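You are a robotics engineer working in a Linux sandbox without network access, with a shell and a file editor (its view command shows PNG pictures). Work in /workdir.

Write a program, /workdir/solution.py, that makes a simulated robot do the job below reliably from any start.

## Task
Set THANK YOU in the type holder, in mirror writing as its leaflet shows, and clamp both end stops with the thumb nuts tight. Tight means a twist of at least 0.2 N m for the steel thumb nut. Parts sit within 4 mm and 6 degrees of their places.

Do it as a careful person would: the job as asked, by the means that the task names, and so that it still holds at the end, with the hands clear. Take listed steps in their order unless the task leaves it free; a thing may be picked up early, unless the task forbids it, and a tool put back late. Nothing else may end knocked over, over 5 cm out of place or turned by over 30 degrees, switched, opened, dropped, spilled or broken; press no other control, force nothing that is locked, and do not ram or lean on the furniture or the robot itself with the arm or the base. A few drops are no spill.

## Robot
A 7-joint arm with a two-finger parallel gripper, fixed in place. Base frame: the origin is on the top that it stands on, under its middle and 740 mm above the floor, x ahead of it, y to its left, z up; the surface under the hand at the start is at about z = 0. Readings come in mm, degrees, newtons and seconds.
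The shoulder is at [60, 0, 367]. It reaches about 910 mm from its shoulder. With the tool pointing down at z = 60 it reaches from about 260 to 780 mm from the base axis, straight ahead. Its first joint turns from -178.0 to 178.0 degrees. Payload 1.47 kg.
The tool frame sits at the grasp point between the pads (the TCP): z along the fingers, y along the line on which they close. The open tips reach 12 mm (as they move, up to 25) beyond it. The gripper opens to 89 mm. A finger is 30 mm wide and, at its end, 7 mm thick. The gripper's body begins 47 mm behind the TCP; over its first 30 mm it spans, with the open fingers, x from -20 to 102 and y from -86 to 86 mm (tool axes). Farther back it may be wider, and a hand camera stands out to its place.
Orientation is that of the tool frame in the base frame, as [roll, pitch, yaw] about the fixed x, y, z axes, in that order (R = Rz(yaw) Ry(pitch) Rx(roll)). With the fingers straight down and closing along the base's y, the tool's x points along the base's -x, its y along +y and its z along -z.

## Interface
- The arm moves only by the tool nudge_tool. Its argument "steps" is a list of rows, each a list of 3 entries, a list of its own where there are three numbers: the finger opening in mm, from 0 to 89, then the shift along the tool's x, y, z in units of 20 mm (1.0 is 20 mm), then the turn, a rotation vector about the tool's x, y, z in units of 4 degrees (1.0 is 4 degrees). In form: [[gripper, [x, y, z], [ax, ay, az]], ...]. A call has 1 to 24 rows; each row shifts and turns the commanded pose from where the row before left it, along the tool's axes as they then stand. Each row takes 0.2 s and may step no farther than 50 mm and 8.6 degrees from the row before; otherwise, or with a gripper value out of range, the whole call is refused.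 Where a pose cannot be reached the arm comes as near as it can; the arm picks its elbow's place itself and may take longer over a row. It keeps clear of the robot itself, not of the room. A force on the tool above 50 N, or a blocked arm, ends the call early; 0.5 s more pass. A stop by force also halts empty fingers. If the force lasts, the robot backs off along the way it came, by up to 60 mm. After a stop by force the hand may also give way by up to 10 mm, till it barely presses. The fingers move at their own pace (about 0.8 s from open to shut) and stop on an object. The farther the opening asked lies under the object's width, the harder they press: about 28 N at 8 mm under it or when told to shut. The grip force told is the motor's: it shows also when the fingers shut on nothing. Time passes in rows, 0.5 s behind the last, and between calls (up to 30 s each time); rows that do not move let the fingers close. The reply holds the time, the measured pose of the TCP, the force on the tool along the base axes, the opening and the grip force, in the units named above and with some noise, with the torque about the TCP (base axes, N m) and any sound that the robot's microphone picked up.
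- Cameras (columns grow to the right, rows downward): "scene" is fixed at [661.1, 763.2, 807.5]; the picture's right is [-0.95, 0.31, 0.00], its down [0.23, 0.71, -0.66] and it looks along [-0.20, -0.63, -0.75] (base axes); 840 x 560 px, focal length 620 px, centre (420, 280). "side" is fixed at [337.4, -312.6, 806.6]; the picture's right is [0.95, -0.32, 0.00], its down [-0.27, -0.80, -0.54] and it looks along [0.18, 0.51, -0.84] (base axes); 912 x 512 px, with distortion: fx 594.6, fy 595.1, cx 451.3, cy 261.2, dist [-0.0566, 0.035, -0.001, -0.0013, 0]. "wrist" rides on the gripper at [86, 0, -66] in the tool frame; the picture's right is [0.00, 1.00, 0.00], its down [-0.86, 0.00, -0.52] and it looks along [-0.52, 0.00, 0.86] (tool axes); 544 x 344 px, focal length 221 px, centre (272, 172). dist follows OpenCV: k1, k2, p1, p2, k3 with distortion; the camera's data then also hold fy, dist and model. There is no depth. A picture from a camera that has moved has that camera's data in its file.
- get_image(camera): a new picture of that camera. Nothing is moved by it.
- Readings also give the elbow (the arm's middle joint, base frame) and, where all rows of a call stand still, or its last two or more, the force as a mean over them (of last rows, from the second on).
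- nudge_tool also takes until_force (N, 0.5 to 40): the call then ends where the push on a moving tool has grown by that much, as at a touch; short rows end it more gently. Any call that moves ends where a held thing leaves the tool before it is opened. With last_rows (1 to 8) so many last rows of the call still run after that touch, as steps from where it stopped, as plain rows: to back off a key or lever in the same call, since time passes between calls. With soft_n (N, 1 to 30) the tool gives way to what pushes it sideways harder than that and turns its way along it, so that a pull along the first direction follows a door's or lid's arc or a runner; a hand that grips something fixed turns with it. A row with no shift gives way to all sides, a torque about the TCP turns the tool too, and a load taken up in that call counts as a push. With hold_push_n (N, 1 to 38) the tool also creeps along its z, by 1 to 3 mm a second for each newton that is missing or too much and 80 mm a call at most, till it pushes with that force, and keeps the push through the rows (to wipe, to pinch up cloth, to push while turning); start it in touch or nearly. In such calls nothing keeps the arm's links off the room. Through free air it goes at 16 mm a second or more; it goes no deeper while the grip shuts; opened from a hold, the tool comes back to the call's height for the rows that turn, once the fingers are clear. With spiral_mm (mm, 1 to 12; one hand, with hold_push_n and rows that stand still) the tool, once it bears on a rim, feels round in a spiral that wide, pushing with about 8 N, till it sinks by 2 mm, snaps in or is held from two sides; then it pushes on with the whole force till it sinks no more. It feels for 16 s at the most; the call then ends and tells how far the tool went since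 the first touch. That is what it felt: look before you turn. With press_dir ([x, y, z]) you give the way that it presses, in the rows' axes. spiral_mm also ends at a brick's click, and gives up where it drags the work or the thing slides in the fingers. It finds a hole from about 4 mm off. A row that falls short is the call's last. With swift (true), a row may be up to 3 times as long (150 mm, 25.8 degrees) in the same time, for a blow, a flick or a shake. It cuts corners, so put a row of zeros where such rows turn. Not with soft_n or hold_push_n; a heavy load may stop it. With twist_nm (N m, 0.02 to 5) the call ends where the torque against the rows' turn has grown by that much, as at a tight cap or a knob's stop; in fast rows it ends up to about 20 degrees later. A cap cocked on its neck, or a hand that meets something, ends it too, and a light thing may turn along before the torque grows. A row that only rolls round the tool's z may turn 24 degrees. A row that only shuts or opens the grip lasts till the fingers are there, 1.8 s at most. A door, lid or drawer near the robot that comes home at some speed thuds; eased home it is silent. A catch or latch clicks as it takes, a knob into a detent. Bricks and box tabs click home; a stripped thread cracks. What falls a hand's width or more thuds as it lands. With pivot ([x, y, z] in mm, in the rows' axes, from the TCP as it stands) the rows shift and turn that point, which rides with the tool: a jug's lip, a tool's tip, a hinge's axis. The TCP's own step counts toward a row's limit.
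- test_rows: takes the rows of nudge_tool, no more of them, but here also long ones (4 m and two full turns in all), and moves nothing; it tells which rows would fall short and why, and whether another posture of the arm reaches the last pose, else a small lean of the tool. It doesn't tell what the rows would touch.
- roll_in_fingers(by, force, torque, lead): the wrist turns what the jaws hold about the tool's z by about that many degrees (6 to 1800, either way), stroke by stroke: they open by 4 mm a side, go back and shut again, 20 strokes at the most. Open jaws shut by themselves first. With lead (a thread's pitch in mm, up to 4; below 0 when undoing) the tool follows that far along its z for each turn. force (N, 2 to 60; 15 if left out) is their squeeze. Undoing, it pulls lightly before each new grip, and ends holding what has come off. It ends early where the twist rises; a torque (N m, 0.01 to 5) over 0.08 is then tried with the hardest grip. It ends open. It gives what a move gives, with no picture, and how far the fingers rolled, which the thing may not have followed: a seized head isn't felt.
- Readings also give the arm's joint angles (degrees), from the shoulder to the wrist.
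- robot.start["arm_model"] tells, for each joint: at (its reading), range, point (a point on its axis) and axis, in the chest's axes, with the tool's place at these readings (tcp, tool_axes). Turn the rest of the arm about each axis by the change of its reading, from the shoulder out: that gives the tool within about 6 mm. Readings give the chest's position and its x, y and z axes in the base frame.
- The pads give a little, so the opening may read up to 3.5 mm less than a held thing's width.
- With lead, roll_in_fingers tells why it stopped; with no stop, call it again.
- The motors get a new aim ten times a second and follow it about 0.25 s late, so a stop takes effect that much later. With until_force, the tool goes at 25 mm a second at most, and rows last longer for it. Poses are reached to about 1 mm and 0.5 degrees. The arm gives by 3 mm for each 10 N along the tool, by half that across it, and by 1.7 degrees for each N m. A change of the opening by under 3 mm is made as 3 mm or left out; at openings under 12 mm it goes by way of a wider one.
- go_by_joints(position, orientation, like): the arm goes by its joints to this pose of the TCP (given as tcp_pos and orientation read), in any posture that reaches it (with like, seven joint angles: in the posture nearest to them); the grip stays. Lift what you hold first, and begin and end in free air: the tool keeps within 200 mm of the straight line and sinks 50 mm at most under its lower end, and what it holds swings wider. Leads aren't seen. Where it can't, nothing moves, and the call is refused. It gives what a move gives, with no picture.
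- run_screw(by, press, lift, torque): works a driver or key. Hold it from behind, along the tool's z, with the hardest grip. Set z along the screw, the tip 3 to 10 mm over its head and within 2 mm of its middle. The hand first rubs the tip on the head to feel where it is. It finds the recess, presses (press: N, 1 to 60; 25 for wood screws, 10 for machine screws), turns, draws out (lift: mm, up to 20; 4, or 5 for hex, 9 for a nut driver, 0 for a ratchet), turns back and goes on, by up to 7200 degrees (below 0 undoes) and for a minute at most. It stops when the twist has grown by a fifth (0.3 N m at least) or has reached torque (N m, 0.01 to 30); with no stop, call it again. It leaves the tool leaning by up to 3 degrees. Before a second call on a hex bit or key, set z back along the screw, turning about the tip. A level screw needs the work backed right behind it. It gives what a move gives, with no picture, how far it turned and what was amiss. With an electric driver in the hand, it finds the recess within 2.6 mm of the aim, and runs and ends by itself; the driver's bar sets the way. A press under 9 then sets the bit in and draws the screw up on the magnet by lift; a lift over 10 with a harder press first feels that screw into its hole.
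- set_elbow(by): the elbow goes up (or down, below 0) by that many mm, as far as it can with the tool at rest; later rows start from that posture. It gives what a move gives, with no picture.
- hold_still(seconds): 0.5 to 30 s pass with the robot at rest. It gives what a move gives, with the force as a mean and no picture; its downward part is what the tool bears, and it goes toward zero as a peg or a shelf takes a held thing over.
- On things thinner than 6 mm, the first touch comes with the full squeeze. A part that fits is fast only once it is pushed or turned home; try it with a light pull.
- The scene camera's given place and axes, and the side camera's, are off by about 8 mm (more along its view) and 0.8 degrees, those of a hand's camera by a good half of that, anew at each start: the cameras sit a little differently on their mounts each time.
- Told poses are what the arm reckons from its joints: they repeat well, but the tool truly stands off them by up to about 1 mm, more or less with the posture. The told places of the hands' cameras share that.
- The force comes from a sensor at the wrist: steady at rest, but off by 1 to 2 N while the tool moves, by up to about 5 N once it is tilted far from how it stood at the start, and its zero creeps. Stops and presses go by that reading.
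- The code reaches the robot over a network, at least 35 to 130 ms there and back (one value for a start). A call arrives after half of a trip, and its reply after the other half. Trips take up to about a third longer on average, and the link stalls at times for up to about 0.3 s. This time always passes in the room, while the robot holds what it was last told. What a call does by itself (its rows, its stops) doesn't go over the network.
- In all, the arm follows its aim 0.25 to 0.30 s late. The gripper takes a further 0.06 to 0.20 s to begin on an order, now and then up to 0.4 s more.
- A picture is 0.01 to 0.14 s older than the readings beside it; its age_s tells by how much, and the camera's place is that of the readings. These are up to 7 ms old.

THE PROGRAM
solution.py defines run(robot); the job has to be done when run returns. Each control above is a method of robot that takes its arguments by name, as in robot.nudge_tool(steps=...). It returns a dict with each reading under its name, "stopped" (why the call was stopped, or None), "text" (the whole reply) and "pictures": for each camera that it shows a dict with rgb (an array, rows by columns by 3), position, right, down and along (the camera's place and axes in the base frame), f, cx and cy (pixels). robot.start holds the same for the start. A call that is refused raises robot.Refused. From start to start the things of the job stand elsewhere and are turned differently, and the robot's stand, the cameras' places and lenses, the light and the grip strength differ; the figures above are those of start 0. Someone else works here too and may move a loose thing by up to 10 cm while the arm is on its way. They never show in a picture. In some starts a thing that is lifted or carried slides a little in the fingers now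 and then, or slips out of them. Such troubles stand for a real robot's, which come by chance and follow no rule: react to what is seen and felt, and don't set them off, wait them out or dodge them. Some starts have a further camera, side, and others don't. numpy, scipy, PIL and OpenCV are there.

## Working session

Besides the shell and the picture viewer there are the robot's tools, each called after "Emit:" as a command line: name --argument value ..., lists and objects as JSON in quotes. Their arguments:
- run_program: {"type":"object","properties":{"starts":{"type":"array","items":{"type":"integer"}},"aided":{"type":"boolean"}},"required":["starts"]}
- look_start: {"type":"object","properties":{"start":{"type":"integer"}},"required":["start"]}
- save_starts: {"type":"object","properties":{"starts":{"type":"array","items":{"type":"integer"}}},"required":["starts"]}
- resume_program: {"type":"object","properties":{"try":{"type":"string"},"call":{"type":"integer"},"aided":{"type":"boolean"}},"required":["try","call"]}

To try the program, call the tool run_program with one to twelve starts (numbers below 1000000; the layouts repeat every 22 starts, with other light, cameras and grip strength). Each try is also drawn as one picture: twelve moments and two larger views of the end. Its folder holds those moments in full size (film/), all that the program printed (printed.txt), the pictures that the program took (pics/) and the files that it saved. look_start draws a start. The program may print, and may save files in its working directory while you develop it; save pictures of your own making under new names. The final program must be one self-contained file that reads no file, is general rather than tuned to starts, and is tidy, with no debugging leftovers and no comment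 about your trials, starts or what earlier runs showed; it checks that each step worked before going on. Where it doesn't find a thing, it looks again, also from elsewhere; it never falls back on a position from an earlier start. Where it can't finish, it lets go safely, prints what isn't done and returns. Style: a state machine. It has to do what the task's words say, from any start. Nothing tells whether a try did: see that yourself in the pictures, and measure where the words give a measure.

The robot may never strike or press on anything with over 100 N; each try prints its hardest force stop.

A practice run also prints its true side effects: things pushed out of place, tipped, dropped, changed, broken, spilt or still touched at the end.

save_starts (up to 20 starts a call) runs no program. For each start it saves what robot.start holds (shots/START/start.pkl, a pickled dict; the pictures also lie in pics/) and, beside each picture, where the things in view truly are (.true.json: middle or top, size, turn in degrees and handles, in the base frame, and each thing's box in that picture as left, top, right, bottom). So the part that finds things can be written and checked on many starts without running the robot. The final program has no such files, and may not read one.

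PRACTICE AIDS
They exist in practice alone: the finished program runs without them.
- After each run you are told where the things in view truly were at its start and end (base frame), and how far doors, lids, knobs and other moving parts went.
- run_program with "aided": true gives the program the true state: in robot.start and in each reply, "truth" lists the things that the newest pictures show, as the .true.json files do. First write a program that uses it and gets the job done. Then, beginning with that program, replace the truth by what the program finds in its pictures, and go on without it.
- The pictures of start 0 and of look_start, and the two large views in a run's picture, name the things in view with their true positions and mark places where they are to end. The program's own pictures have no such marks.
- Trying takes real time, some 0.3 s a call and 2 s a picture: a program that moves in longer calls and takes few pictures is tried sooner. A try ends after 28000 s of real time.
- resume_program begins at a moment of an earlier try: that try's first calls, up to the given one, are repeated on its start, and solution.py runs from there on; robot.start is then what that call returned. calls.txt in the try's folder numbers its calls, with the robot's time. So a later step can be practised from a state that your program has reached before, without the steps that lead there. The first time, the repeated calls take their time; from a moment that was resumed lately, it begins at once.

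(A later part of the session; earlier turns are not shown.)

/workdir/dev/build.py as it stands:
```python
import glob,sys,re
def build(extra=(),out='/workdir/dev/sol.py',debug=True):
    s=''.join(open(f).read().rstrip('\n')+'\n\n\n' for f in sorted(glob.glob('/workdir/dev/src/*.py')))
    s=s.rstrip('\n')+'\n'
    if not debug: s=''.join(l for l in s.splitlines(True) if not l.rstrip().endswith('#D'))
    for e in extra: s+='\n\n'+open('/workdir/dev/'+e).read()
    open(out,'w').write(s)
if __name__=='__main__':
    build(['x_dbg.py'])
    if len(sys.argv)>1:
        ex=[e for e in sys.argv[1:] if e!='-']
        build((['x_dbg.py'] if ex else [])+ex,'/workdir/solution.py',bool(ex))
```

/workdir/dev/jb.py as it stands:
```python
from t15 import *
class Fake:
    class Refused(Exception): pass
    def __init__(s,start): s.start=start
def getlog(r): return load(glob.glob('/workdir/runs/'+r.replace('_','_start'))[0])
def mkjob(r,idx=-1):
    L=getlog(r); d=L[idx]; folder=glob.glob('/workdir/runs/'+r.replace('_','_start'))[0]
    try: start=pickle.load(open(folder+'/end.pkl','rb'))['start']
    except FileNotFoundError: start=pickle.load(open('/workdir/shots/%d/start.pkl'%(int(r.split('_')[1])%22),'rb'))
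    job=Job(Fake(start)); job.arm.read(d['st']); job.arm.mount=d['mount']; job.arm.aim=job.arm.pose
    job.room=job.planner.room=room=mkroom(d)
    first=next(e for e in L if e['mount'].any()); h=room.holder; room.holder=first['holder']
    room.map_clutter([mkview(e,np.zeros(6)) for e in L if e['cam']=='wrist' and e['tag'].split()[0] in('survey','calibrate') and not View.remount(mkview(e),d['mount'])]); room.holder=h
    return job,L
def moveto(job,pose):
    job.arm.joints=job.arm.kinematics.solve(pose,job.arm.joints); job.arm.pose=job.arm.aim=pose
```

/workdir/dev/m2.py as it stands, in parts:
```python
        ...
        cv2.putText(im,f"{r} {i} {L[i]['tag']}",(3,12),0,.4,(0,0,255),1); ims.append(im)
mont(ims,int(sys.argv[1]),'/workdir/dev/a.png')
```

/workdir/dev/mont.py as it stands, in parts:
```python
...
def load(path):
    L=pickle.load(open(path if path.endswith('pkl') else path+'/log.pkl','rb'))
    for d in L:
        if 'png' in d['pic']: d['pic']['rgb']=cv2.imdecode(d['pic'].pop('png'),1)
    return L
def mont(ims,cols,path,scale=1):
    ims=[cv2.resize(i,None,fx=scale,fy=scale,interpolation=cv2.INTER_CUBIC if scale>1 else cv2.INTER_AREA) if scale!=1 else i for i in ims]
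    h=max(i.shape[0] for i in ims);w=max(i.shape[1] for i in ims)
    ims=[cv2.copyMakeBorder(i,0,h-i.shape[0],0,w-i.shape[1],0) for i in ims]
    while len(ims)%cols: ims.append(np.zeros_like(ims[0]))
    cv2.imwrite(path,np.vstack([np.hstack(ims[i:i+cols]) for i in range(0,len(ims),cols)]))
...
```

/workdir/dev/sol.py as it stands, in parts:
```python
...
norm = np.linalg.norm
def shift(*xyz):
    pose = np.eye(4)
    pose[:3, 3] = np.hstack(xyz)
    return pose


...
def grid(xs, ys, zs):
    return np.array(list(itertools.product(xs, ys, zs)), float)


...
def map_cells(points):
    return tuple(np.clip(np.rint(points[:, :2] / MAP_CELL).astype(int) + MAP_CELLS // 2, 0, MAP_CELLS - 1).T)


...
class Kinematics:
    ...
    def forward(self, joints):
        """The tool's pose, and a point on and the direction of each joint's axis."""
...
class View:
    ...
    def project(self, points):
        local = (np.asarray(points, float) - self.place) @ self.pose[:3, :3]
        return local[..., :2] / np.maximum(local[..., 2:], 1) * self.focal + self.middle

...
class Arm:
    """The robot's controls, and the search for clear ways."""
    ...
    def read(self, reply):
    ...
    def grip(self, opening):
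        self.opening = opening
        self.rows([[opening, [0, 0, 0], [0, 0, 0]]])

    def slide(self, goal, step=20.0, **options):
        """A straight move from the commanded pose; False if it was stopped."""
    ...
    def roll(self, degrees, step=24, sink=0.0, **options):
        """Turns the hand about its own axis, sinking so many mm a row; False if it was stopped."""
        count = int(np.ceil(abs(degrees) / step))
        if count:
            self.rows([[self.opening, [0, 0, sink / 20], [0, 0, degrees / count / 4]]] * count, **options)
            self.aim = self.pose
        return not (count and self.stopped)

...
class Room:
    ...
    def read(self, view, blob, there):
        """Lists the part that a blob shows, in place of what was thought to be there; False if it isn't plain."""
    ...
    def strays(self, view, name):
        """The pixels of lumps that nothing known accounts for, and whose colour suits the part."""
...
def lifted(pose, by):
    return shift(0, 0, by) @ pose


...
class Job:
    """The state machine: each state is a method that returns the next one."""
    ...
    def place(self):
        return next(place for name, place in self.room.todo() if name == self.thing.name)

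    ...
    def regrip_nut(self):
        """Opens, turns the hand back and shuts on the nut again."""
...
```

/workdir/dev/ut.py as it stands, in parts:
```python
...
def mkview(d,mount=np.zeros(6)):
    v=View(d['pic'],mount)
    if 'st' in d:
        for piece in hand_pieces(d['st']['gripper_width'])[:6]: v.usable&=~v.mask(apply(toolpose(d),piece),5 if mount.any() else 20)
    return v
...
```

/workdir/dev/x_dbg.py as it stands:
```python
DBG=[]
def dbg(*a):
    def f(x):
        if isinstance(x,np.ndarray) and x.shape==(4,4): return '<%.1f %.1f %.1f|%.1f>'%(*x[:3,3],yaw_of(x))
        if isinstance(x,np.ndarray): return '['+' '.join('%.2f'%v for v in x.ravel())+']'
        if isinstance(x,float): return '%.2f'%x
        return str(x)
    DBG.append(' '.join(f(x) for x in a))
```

```bash
cd /workdir; cat > dev/x_e3.py <<'E'
_jobs=list(jobs())
def jobs(): return iter([_jobs[9],_jobs[11]])
def _tighten(s):
    np.set_printoptions(precision=2,suppress=True,linewidth=200)
    arm=s.arm; robot=arm.robot
    def nut():
        T=robot.get_image(camera='wrist')['truth']; p=(s.room.holder@s.place())[:3,3]
        t=min((t for t in T if 'nut' in t['name']),key=lambda t:norm(t['centre']-p)); return t
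    def trace(sign,n,step):
        s.regrip_nut(); t0=arm.twist-s.base; r=robot.hold_still(seconds=0.5); out=[]; w=arm.width; y0=nut()['yaw']
        for i in range(n):
            arm.roll(sign*step,step); out.append(arm.twist-t0)
        print(' trace',sign*step,'w',w,'grip',r['grasp_force'],np.array(out),'nut',y0,nut()['yaw'])
    def rif(**k):
        s.regrip_nut(); y0=nut()['yaw']
        r=robot.roll_in_fingers(**k); arm.read(r); arm.aim=arm.pose
        print(k,r['text'].split('chest axes')[1].split('\n')[1:],r['stopped'],'nut',y0,nut()['yaw'])
    print(nut())
    trace(1,14,3); trace(1,14,3); trace(-1,14,3)
    s.regrip_nut(); arm.roll(-90)
    rif(by=240,force=60,torque=0.35,lead=1)
    rif(by=60,force=60,torque=0.6,lead=1)
    trace(1,10,3); trace(-1,14,3)
    arm.grip(37); arm.slide(lifted(arm.aim,40))
_tighten.__name__='tighten'
Job.tighten=_tighten
E
python3 dev/build.py x_tap.py x_e3.py
```

```text
(no output)
```

Emit:
run_program --starts '[54]' --aided true

```text
start 54: the program ran to its end; ended at 326 s after 248 calls; force stops 0; side effects: none; picture: runs/030_start54/film.png
truly, at the start (base frame, mm): type holder middle [240.0, 300.0, 19.0], turned -90.0 degrees; letter t type middle [356.0, 245.0, 12.0], turned -111.0 degrees; letter h type middle [324.0, 307.0, 12.0], turned -16.0 degrees; letter a type middle [114.0, 479.0, 12.0], turned -78.0 degrees; letter n type middle [326.0, 154.0, 12.0], turned -155.0 degrees; letter k type middle [413.0, 585.0, 12.0], turned 106.0 degrees; brass space middle [411.0, 194.0, 10.0], turned -10.0 degrees; letter y type middle [166.0, 504.0, 12.0], turned -167.0 degrees; letter o type middle [481.0, 22.0, 12.0], turned -103.0 degrees; letter u type middle [304.0, 522.0,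 12.0], turned -168.0 degrees; black end stop middle [312.0, 459.0, 8.0], turned -3.0 degrees; black end stop middle [386.0, 339.0, 8.0], turned 37.0 degrees; steel thumb nut middle [404.0, 435.0, 7.0], turned -129.0 degrees; steel thumb nut middle [401.0, 35.0, 7.0], turned 94.0 degrees; letter e type middle [270.0, 565.0, 12.0], turned -87.0 degrees
truly, at the end (base frame, mm): type holder middle [240.0, 300.0, 19.0], turned -90.0 degrees; letter t type middle [356.0, 245.0, 12.0], turned -111.0 degrees; letter h type middle [324.0, 307.0, 12.0], turned -16.0 degrees; letter a type middle [114.0, 479.0, 12.0], turned -78.0 degrees; letter n type middle [326.0, 154.0, 12.0], turned -155.0 degrees; letter k type middle [413.0, 585.0, 12.0], turned 106.0 degrees; brass space middle [411.0, 194.0, 10.0], turned -10.0 degrees; letter y type middle [166.0, 504.0, 12.0], turned -167.0 degrees; letter o type middle [481.0, 22.0, 12.0], turned -103.0 degrees; letter u type middle [304.0, 522.0, 12.0], turned -168.0 degrees; black end stop middle [239.0, 403.0, 20.0], turned 91.0 degrees; black end stop middle [386.0, 339.0, 8.0], turned 37.0 degrees; steel thumb nut middle [239.0, 415.0, 34.0], turned -92.0 degrees; steel thumb nut middle [401.0, 35.0, 7.0], turned 94.0 degrees; letter e type middle [270.0, 565.0, 12.0], turned -87.0 degrees; type leaflet middle [569.0, 285.0, 133.0], turned -88.0 degrees
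{'name': 'steel thumb nut', 'centre': [240.0, 415.0, 33.0], 'size': [26.0, 26.0, 13.0], 'yaw': -108.0, 'tilt': 0, 'foot_top_z': [27.0, 40.0]}
 trace 3 w 25.9 grip 23.2 [ 0.05 -0.01  0.06  0.14  0.2   0.22  0.16  0.17  0.12  0.03  0.06  0.05  0.03  0.12] nut -108.0 -109.0
 trace 3 w 25.9 grip 22.5 [ 0.12  0.1   0.07 -0.02  0.05  0.14  0.19  0.22  0.14  0.15  0.09  0.1   0.06  0.  ] nut -109.0 -110.0
 trace -3 w 25.9 grip 23.3 [-0.07 -0.03  0.01 -0.08 -0.19 -0.17 -0.15 -0.13 -0.03 -0.02 -0.04 -0.01 -0.02 -0.02] nut -110.0 -83.0
{'by': 240, 'force': 60, 'torque': 0.35, 'lead': 1} ['fingers rolled: 240.0', 'strokes: 2'] None nut 6.0 -109.0
{'by': 60, 'force': 60, 'torque': 0.6, 'lead': 1} ['fingers rolled: 60.0', 'strokes: 1'] None nut -109.0 -110.0
 trace 3 w 25.6 grip 22.6 [0.06 0.17 0.27 0.17 0.18 0.14 0.12 0.09 0.06 0.03] nut -110.0 -110.0
 trace -3 w 25.9 grip 22.6 [-0.16 -0.12 -0.08 -0.07 -0.01  0.   -0.1  -0.22 -0.21 -0.16 -0.13 -0.01  0.   -0.04] nut -110.0 -92.0
```

```bash
cd /workdir; python3 - <<'E'
import pickle,glob,numpy as np,re
for f in sorted(glob.glob('runs/02[2-7]*/log.pkl')):
    L=pickle.load(open(f,'rb')); g=[d['st']['grasp_force'] for d in L if d['tag'].startswith('take')]
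    t=open(f.replace('log.pkl','dbg.txt')).read(); p=re.findall(r'proof (\S+) (\d)',t); hits=[]; last='0'
    for a,b in p:
        if b!=last and b!='0': hits.append(a)
        last=b
    print(f[5:-8],'%.1f'%np.median(g or [0]),*hits,end=' | ')
E
cat > dev/x_e3.py <<'E'
_jobs=list(jobs())
def jobs(): return iter([_jobs[9],_jobs[11]])
def _tighten(s):
    np.set_printoptions(precision=2,suppress=True,linewidth=200)
    arm=s.arm; robot=arm.robot
    def nut():
        T=robot.get_image(camera='wrist')['truth']; p=(s.room.holder@s.place())[:3,3]
        t=min((t for t in T if 'nut' in t['name']),key=lambda t:norm(t['centre']-p)); return int(t['yaw'])
    def trace(sign,n,step):
        s.regrip_nut(); t0=arm.twist-s.base; out=[]
        for i in range(n):
            arm.roll(sign*step,step); out.append('%.2f/%d'%(arm.twist-t0,nut()))
        print(' trace',sign*step,*out)
    def loosen():
        s.regrip_nut(); arm.roll(-50,6); print('loose',nut())
    print(nut()); loosen(); trace(1,24,3)
    for step in (2,6,12,24):
        loosen(); out=[]
        for k in range(4):
            s.regrip_nut(); arm.roll(min(step*24,144),step); out.append(nut())
        hit=[]
        for th in (0.36,0.31,0.27,0.24):
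            s.regrip_nut(); hit.append(int(not arm.roll(min(step*24,96),step,twist_nm=th)))
        print('step',step,out,hit,nut())
    for push in (-1,1):
        s.regrip_nut(); arm.slide(arm.aim@shift(0,2*push,0),2); f=arm.force.copy(); h=[int(not arm.roll(48,4,twist_nm=th)) for th in (0.36,0.31,0.27)]; print('side',f,h,nut())
    arm.grip(37); arm.slide(lifted(arm.aim,40))
_tighten.__name__='tighten'
Job.tighten=_tighten
E
python3 dev/build.py x_tap.py x_e3.py
```

```text
022_start0 27.8 0.30 0.30 0.30 0.30 | 022_start26 21.8 | 023_start25 28.0 | 023_start27 0.0 | 023_start33 28.0 0.30 0.26 0.30 0.26 | 023_start43 0.0 | 024_start25 27.9 0.30 0.30 0.30 0.30 | 024_start27 27.9 0.30 0.30 0.30 0.30 | 024_start43 28.0 0.30 0.30 0.30 0.30 | 025_start0 28.0 0.32 0.32 0.25 0.25 | 025_start1 23.6 | 025_start15 28.0 | 025_start7 27.9 | 026_start0 0.0 | 026_start15 0.0 | 026_start4 0.0 | 026_start7 0.0 | 027_start44 27.7 0.32 0.28 0.28 0.28 | 027_start45 27.8 | 027_start46 21.9 0.28 0.25 0.28 0.28 | 027_start47 23.1 | 027_start48 21.0 0.28 0.28 0.28 0.25 | 027_start49 27.9 0.32 0.32 0.28 0.28 | 027_start50 27.9 | 027_start51 21.7 | 027_start52 28.0 0.32 0.32 0.32 0.32 | 027_start53 28.1 0.32 0.28 0.32 0.28 | 027_start54 23.0 0.25 0.28 0.25 | 
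```

Emit:
run_program --starts '[54]' --aided true

```text
start 54: the program ran to its end; ended at 559 s after 406 calls; force stops 0; side effects: none; picture: runs/031_start54/film.png
truly, at the start (base frame, mm): type holder middle [240.0, 300.0, 19.0], turned -90.0 degrees; letter t type middle [356.0, 245.0, 12.0], turned -111.0 degrees; letter h type middle [324.0, 307.0, 12.0], turned -16.0 degrees; letter a type middle [114.0, 479.0, 12.0], turned -78.0 degrees; letter n type middle [326.0, 154.0, 12.0], turned -155.0 degrees; letter k type middle [413.0, 585.0, 12.0], turned 106.0 degrees; brass space middle [411.0, 194.0, 10.0], turned -10.0 degrees; letter y type middle [166.0, 504.0, 12.0], turned -167.0 degrees; letter o type middle [481.0, 22.0, 12.0], turned -103.0 degrees; letter u type middle [304.0, 522.0, 12.0], turned -168.0 degrees; black end stop middle [312.0, 459.0, 8.0], turned -3.0 degrees; black end stop middle [386.0, 339.0, 8.0], turned 37.0 degrees; steel thumb nut middle [404.0, 435.0, 7.0], turned -129.0 degrees; steel thumb nut middle [401.0, 35.0, 7.0], turned 94.0 degrees; letter e type middle [270.0, 565.0, 12.0], turned -87.0 degrees
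truly, at the end (base frame, mm): type holder middle [240.0, 300.0, 19.0], turned -90.0 degrees; letter t type middle [356.0, 245.0, 12.0], turned -111.0 degrees; letter h type middle [324.0, 307.0, 12.0], turned -16.0 degrees; letter a type middle [114.0, 479.0, 12.0], turned -78.0 degrees; letter n type middle [326.0, 154.0, 12.0], turned -155.0 degrees; letter k type middle [413.0, 585.0, 12.0], turned 106.0 degrees; brass space middle [411.0, 194.0, 10.0], turned -10.0 degrees; letter y type middle [166.0, 504.0, 12.0], turned -167.0 degrees; letter o type middle [481.0, 22.0, 12.0], turned -103.0 degrees; letter u type middle [304.0, 522.0, 12.0], turned -168.0 degrees; black end stop middle [240.0, 402.0, 19.0], turned 90.0 degrees; black end stop middle [386.0, 339.0, 8.0], turned 37.0 degrees; steel thumb nut middle [240.0, 414.0, 33.0], turned -118.0 degrees; steel thumb nut middle [401.0, 35.0, 7.0], turned 94.0 degrees; letter e type middle [270.0, 565.0, 12.0], turned -87.0 degrees; type leaflet middle [569.0, 285.0, 133.0], turned -88.0 degrees
-109
loose -86
 trace 3 0.02/-88 0.04/-90 0.06/-93 0.02/-96 0.10/-98 0.15/-100 0.16/-103 0.16/-104 0.24/-106 0.21/-107 0.16/-108 0.16/-108 0.13/-108 0.12/-108 0.06/-108 0.05/-108 -0.01/-108 0.10/-108 0.18/-108 0.24/-108 0.20/-108 0.19/-108 0.16/-109 0.13/-109
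loose -82
step 2 [-108, -108, -109, -110] [0, 0, 0, 1] -112
loose -112
step 6 [-112, -113, -113, -114] [0, 0, 1, 1] -115
loose -115
step 12 [-115, -115, -115, -115] [0, 0, 1, 1] -116
loose -116
step 24 [-116, -116, -116, -116] [0, 0, 0, 1] -116
side [-1.1  3.4  0.4] [0, 0, 0] -117
side [-0.9 -4.7  5.5] [0, 0, 0] -118
```

```bash
cd /workdir; for s in 44 45 46 47 48 49 50 51 52 53 54; do grep "^  things" runs/027_start$s/dbg.txt | head -1 | sed 's/\[[^]]*\]//g' | tr -d '\n'; echo; done; grep -n "pic\|examin\|stray" runs/027_start49/dbg.txt | sed -n '28,40p' | cut -c1-60;  grep -B8 "examined O <318" runs/027_start53/dbg.txt | cut -c1-60; grep -B5 "examined stop <611" runs/027_start48/dbg.txt | cut -c1-60; grep -B4 "examined H <317" runs/027_start49/dbg.txt | cut -c1-60
```

```text
  things U nut H nut Y stop stop space V N R O A E K T
  things E K A Y T stop U nut H space V N stop O R nut
  things U T stop nut A E K Y stop N O space nut H R V
  things stop K U A E T H stop O R N nut space nut Y
  things K E U T A stop space nut O R V H nut N Y
  things None space U stop T K nut E A Y H R N nut O stop
  things space T O A K Y stop E nut U stop N nut H R V
  things E U nut T stop space A stop O N H R nut V K Y
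  things O stop H stop A T nut K E Y V R N nut space U
  things A Y K O stop U E nut T space stop nut R V H N
  things stop H N T space R O nut V K stop U E Y A nut
84:  pic 25 call 67
85:  pic 26 call 69
86:  pic 27 call 71
87:  stray [323.77 212.72 12.00] 2.50
88:  stray [345.37 179.12 50.00] 0.81
89:! examined T <323.4 213.6 11.5|163.9> [0.00 -0.00 1.00] 0
92:  pic 28 call 73
95:  pic 29 call 77
98:  pic 30 call 80
106:  pic 31 call 87
110:  pic 32 call 90
113:  pic 33 call 94
119:examine H <341.9 -143.3 79.3|20.6>
  pic 58 call 201
  stray [330.32 299.22 12.00] 1.78
examine O <316.9 296.6 199.8|-77.6>
  pic 59 call 203
  pic 60 call 205
  pic 61 call 207
  stray [311.92 316.82 40.00] 0.86
  stray [345.52 288.02 7.00] 0.66
! examined O <318.3 317.5 11.5|-166.9> [-0.00 0.00 -1.00] 0.
! examined stop None 0 inf 0
examine stop <-97.4 -389.2 329.8|-22.2>
  pic 73 call 252
  pic 74 call 254
  pic 75 call 256
! examined stop <611.8 100.0 29.3|-144.4> [0.59 -0.63 0.51] 
  pic 34 call 101
  pic 35 call 103
  pic 36 call 105
  stray [317.87 -132.65 32.00] 0.77
! examined H <317.7 -131.2 11.5|-157.3> [-0.00 -0.00 1.00] 0
```

```bash
cd /workdir/dev; cat > t20.py <<'E'
from jb import *
ims=[]
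for r,idx,name in (('027_49',(34,35,36),'H'),('027_53',(59,60,61),'O'),('027_48',(73,74,75),'stop'),('027_48',(1,2,5),'stop')):
    job,L=mkjob(r,idx[0] if idx[0]>9 else 20); room=job.room
    for i in idx:
        v=mkview(L[i],job.arm.mount); im=L[i]['pic']['rgb'][:,:,::-1].copy()
        m=room.strays(v,name); cs,_=cv2.findContours(m.astype(np.uint8),cv2.RETR_LIST,cv2.CHAIN_APPROX_NONE); cv2.drawContours(im,cs,-1,(0,0,255),1)
        pts=grid(np.arange(-400,900,10),np.arange(-800,800,10),(0,)); pts=pts[room.heights[map_cells(pts)]>0]
        for p in v.project(pts):
            if 0<=p[0]<544 and 0<=p[1]<344: im[int(p[1]),int(p[0])]=(255,0,0)
        cv2.putText(im,f"{r} {i}",(3,12),0,.4,(0,0,255),1); ims.append(im)
mont(ims,3,'/workdir/dev/a.png')
E
python3 t20.py
```

```text
(no output)
```

View /workdir/dev/a.png

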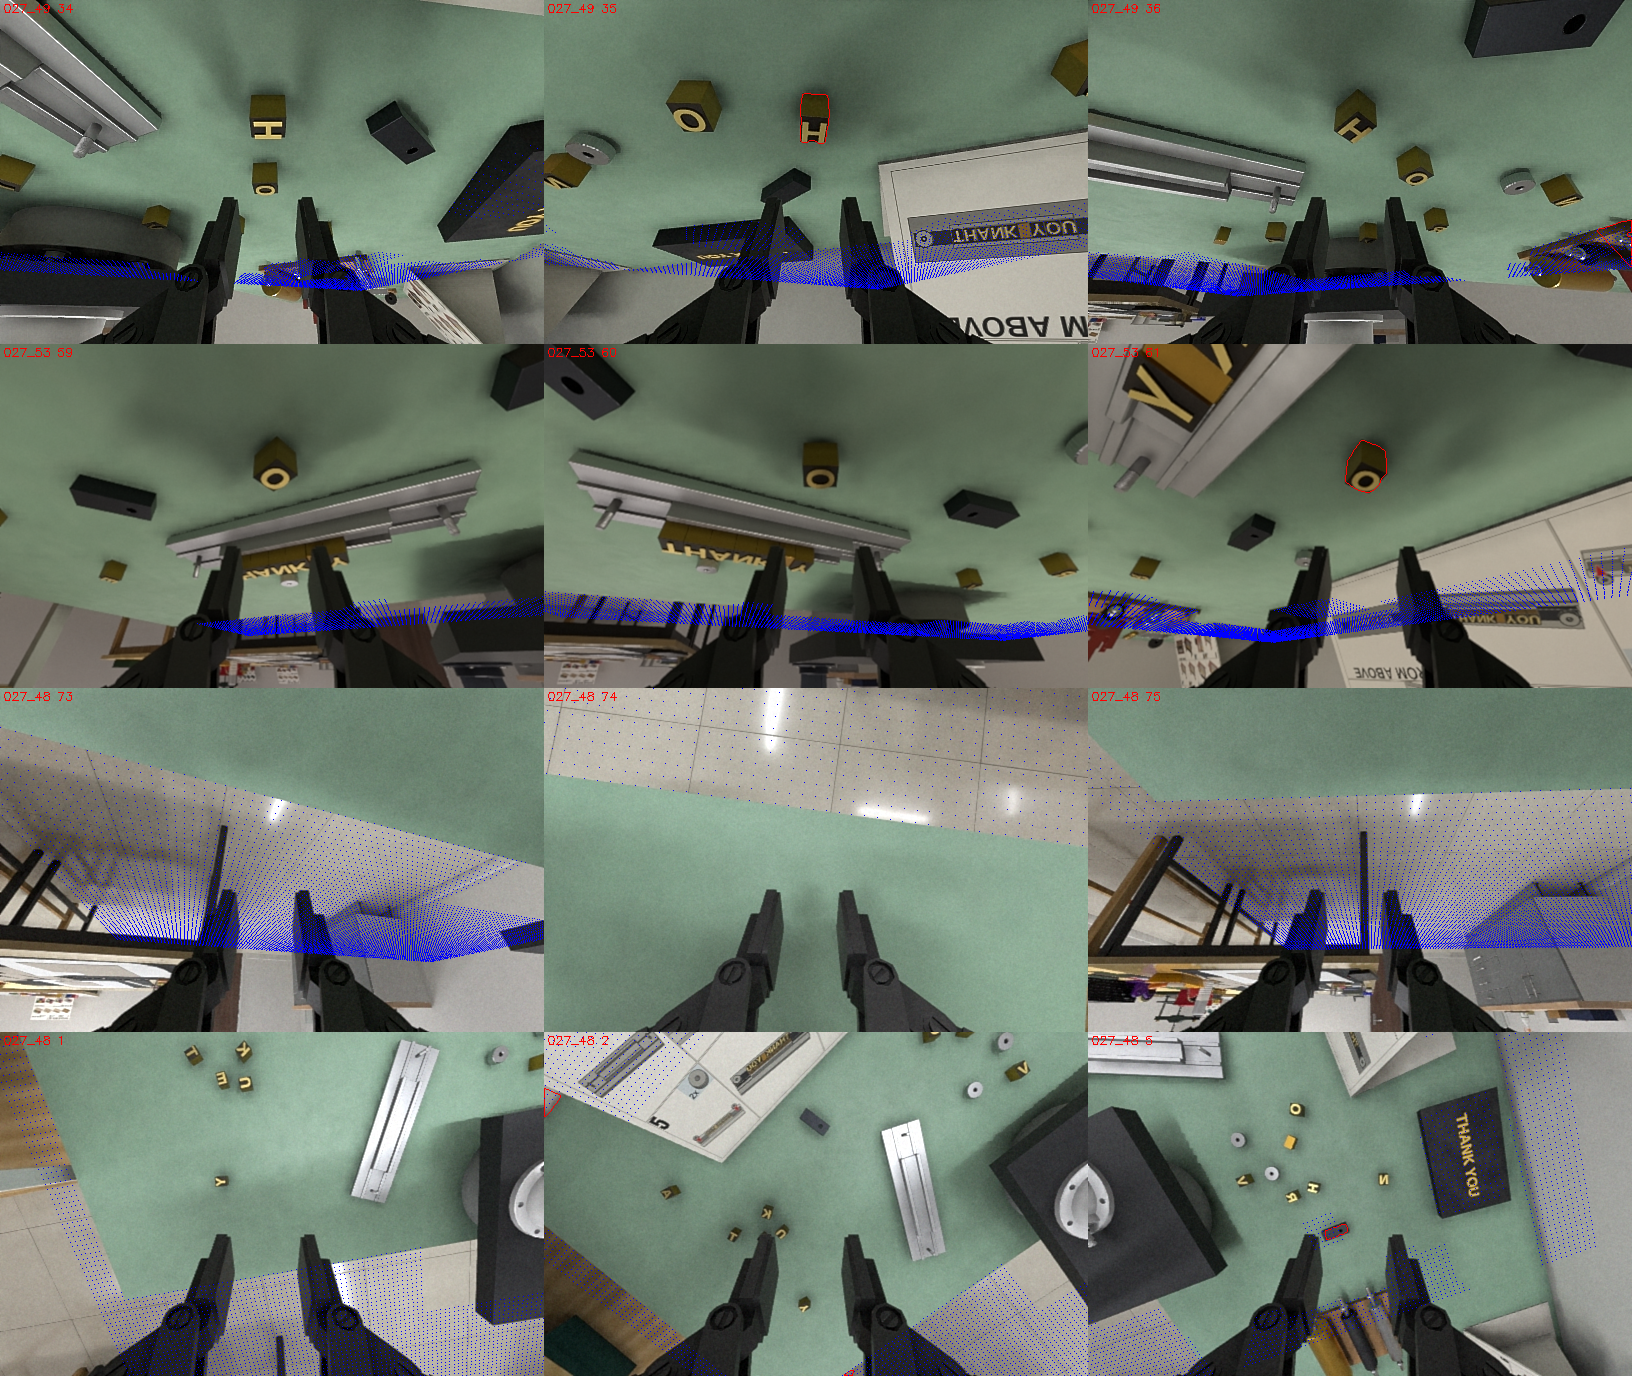

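```bash
cd /workdir; cat > dev/x_e4.py <<'E'
def run(robot):
    np.set_printoptions(precision=0,suppress=True,linewidth=200)
    arm=Arm(robot); home=arm.joints.copy()
    def go(j):
        j=np.array(j,float); p=arm.kinematics.forward(j)[0]; a=Rotation.from_matrix(p[:3,:3]).as_euler('xyz',degrees=True)
        try: r=robot.go_by_joints(position=p[:3,3].tolist(),orientation=a.tolist(),like=j.tolist()); print(j,p[:3,3],'->',np.array(r['joint angles']),r['stopped']); return True
        except robot.Refused as e: print(j,p[:3,3],'wrist',arm.kinematics.forward(j)[1][5],'REFUSED')
    for route in ([[15,-13,-3,168,-69,21,-67],[19,15,-21,167,-30,-23,-16],[23,42,-38,165,8,-67,34]],[[21,-32,-3,170,-41,35,-92],[6,15,-25,165,14,-52,7]],[[15,-13,-3,168,-69,21,-67],[-7,11,-4,163,-34,-23,-31],[-28,34,-5,159,2,-67,4]],[[14,-2,-3,164,-88,18,-47],[51,44,1,140,0,-59,-1]],[[15,-13,-3,168,-69,21,-67],[15,0,0,130,0,40,0],[51,44,1,140,0,-59,-1]]):
        for j in route:
            if not go(j): break
        print()
E
python3 dev/build.py x_e4.py
```

```text
(no output)
```

Emit:
resume_program --try "027_start51" --call 235 --aided true

```text
start 51: the program ran to its end; ended at 341 s after 11 calls; force stops 0; side effects: ty o is still touched; picture: runs/032_start51/film.png
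truly, at the start (base frame, mm): type holder middle [108.0, 438.0, 19.0], turned -80.0 degrees; letter t type middle [354.0, 493.0, 12.0], turned 135.0 degrees; letter h type middle [376.0, 3.0, 12.0], turned -12.0 degrees; letter a type middle [412.0, 149.0, 12.0], turned -45.0 degrees; letter n type middle [286.0, 4.0, 12.0], turned -168.0 degrees; letter k type middle [454.0, 571.0, 12.0], turned 82.0 degrees; brass space middle [253.0, 234.0, 10.0], turned 121.0 degrees; letter y type middle [272.0, 702.0, 12.0], turned 108.0 degrees; letter o type middle [358.0, 73.0, 12.0], turned 167.0 degrees; letter u type middle [258.0, 315.0, 12.0], turned 35.0 degrees; black end stop middle [371.0, 309.0, 8.0], turned 170.0 degrees; black end stop middle [300.0, 68.0, 8.0], turned 78.0 degrees; steel thumb nut middle [309.0, 389.0, 7.0], turned 111.0 degrees; steel thumb nut middle [404.0, -122.0, 7.0], turned 180.0 degrees
truly, at the end (base frame, mm): type holder middle [108.0, 438.0, 19.0], turned -80.0 degrees; letter t type middle [96.0, 506.0, 32.0], turned 99.0 degrees; letter h type middle [99.0, 489.0, 32.0], turned 99.0 degrees; letter a type middle [102.0, 472.0, 32.0], turned 99.0 degrees; letter n type middle [105.0, 455.0, 32.0], turned -81.0 degrees; letter k type middle [108.0, 438.0, 32.0], turned 99.0 degrees; brass space middle [111.0, 422.0, 30.0], turned -81.0 degrees; letter y type middle [114.0, 407.0, 32.0], turned 99.0 degrees; letter o type middle [406.0, 443.0, 99.0], turned -128.0 degrees; letter u type middle [258.0, 315.0, 12.0], turned 35.0 degrees; black end stop middle [371.0, 309.0, 8.0], turned 170.0 degrees; black end stop middle [300.0, 68.0, 8.0], turned 78.0 degrees; steel thumb nut middle [309.0, 389.0, 7.0], turned 111.0 degrees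; steel thumb nut middle [404.0, -122.0, 7.0], turned 180.0 degrees; letter e type middle [270.0, 515.0, 12.0], turned -87.0 degrees; type leaflet middle [570.0, 223.0, 133.0], turned -94.0 degrees
[ 15. -13.  -3. 168. -69.  21. -67.] [360.  50. 150.] -> [ 18. -13.  -6. 168. -70.  21. -66.] None
[ 19.  15. -21. 167. -30. -23. -16.] [395.  50.  88.] wrist [253. -11. 295.] REFUSED

[ 21. -32.  -3. 170. -41.  35. -92.] [356.  48. 216.] -> [ 21. -32.  -3. 170. -42.  35. -91.] None
[  6.  15. -25. 165.  14. -52.   7.] [ 456. -210.  219.] wrist [253. -72. 299.] REFUSED

[ 15. -13.  -3. 168. -69.  21. -67.] [360.  50. 150.] -> [ 14. -13.  -2. 168. -69.  21. -67.] None
[ -7.  11.  -4. 163. -34. -23. -31.] [449.  16. 129.] wrist [276. -42. 312.] REFUSED

[ 14.  -2.  -3. 164. -88.  18. -47.] [357.  54. 114.] -> [ 12.  -2.  -1. 164. -89.  18. -46.] None
[ 51.  44.   1. 140.   0. -59.  -1.] [393. 426. 115.] wrist [241. 233. 194.] REFUSED

[ 15. -13.  -3. 168. -69.  21. -67.] [360.  50. 150.] -> [ 14. -13.  -2. 168. -69.  21. -67.] None
[ 15.   0.   0. 130.   0.  40.   0.] [526. 125. 269.] -> [ 19.  -0.  -4. 130.  -0.  40.   0.] None
[ 51.  44.   1. 140.   0. -59.  -1.] [393. 426. 115.] -> [ 50.  44.   2. 140.   1. -59.  -2.] None
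```

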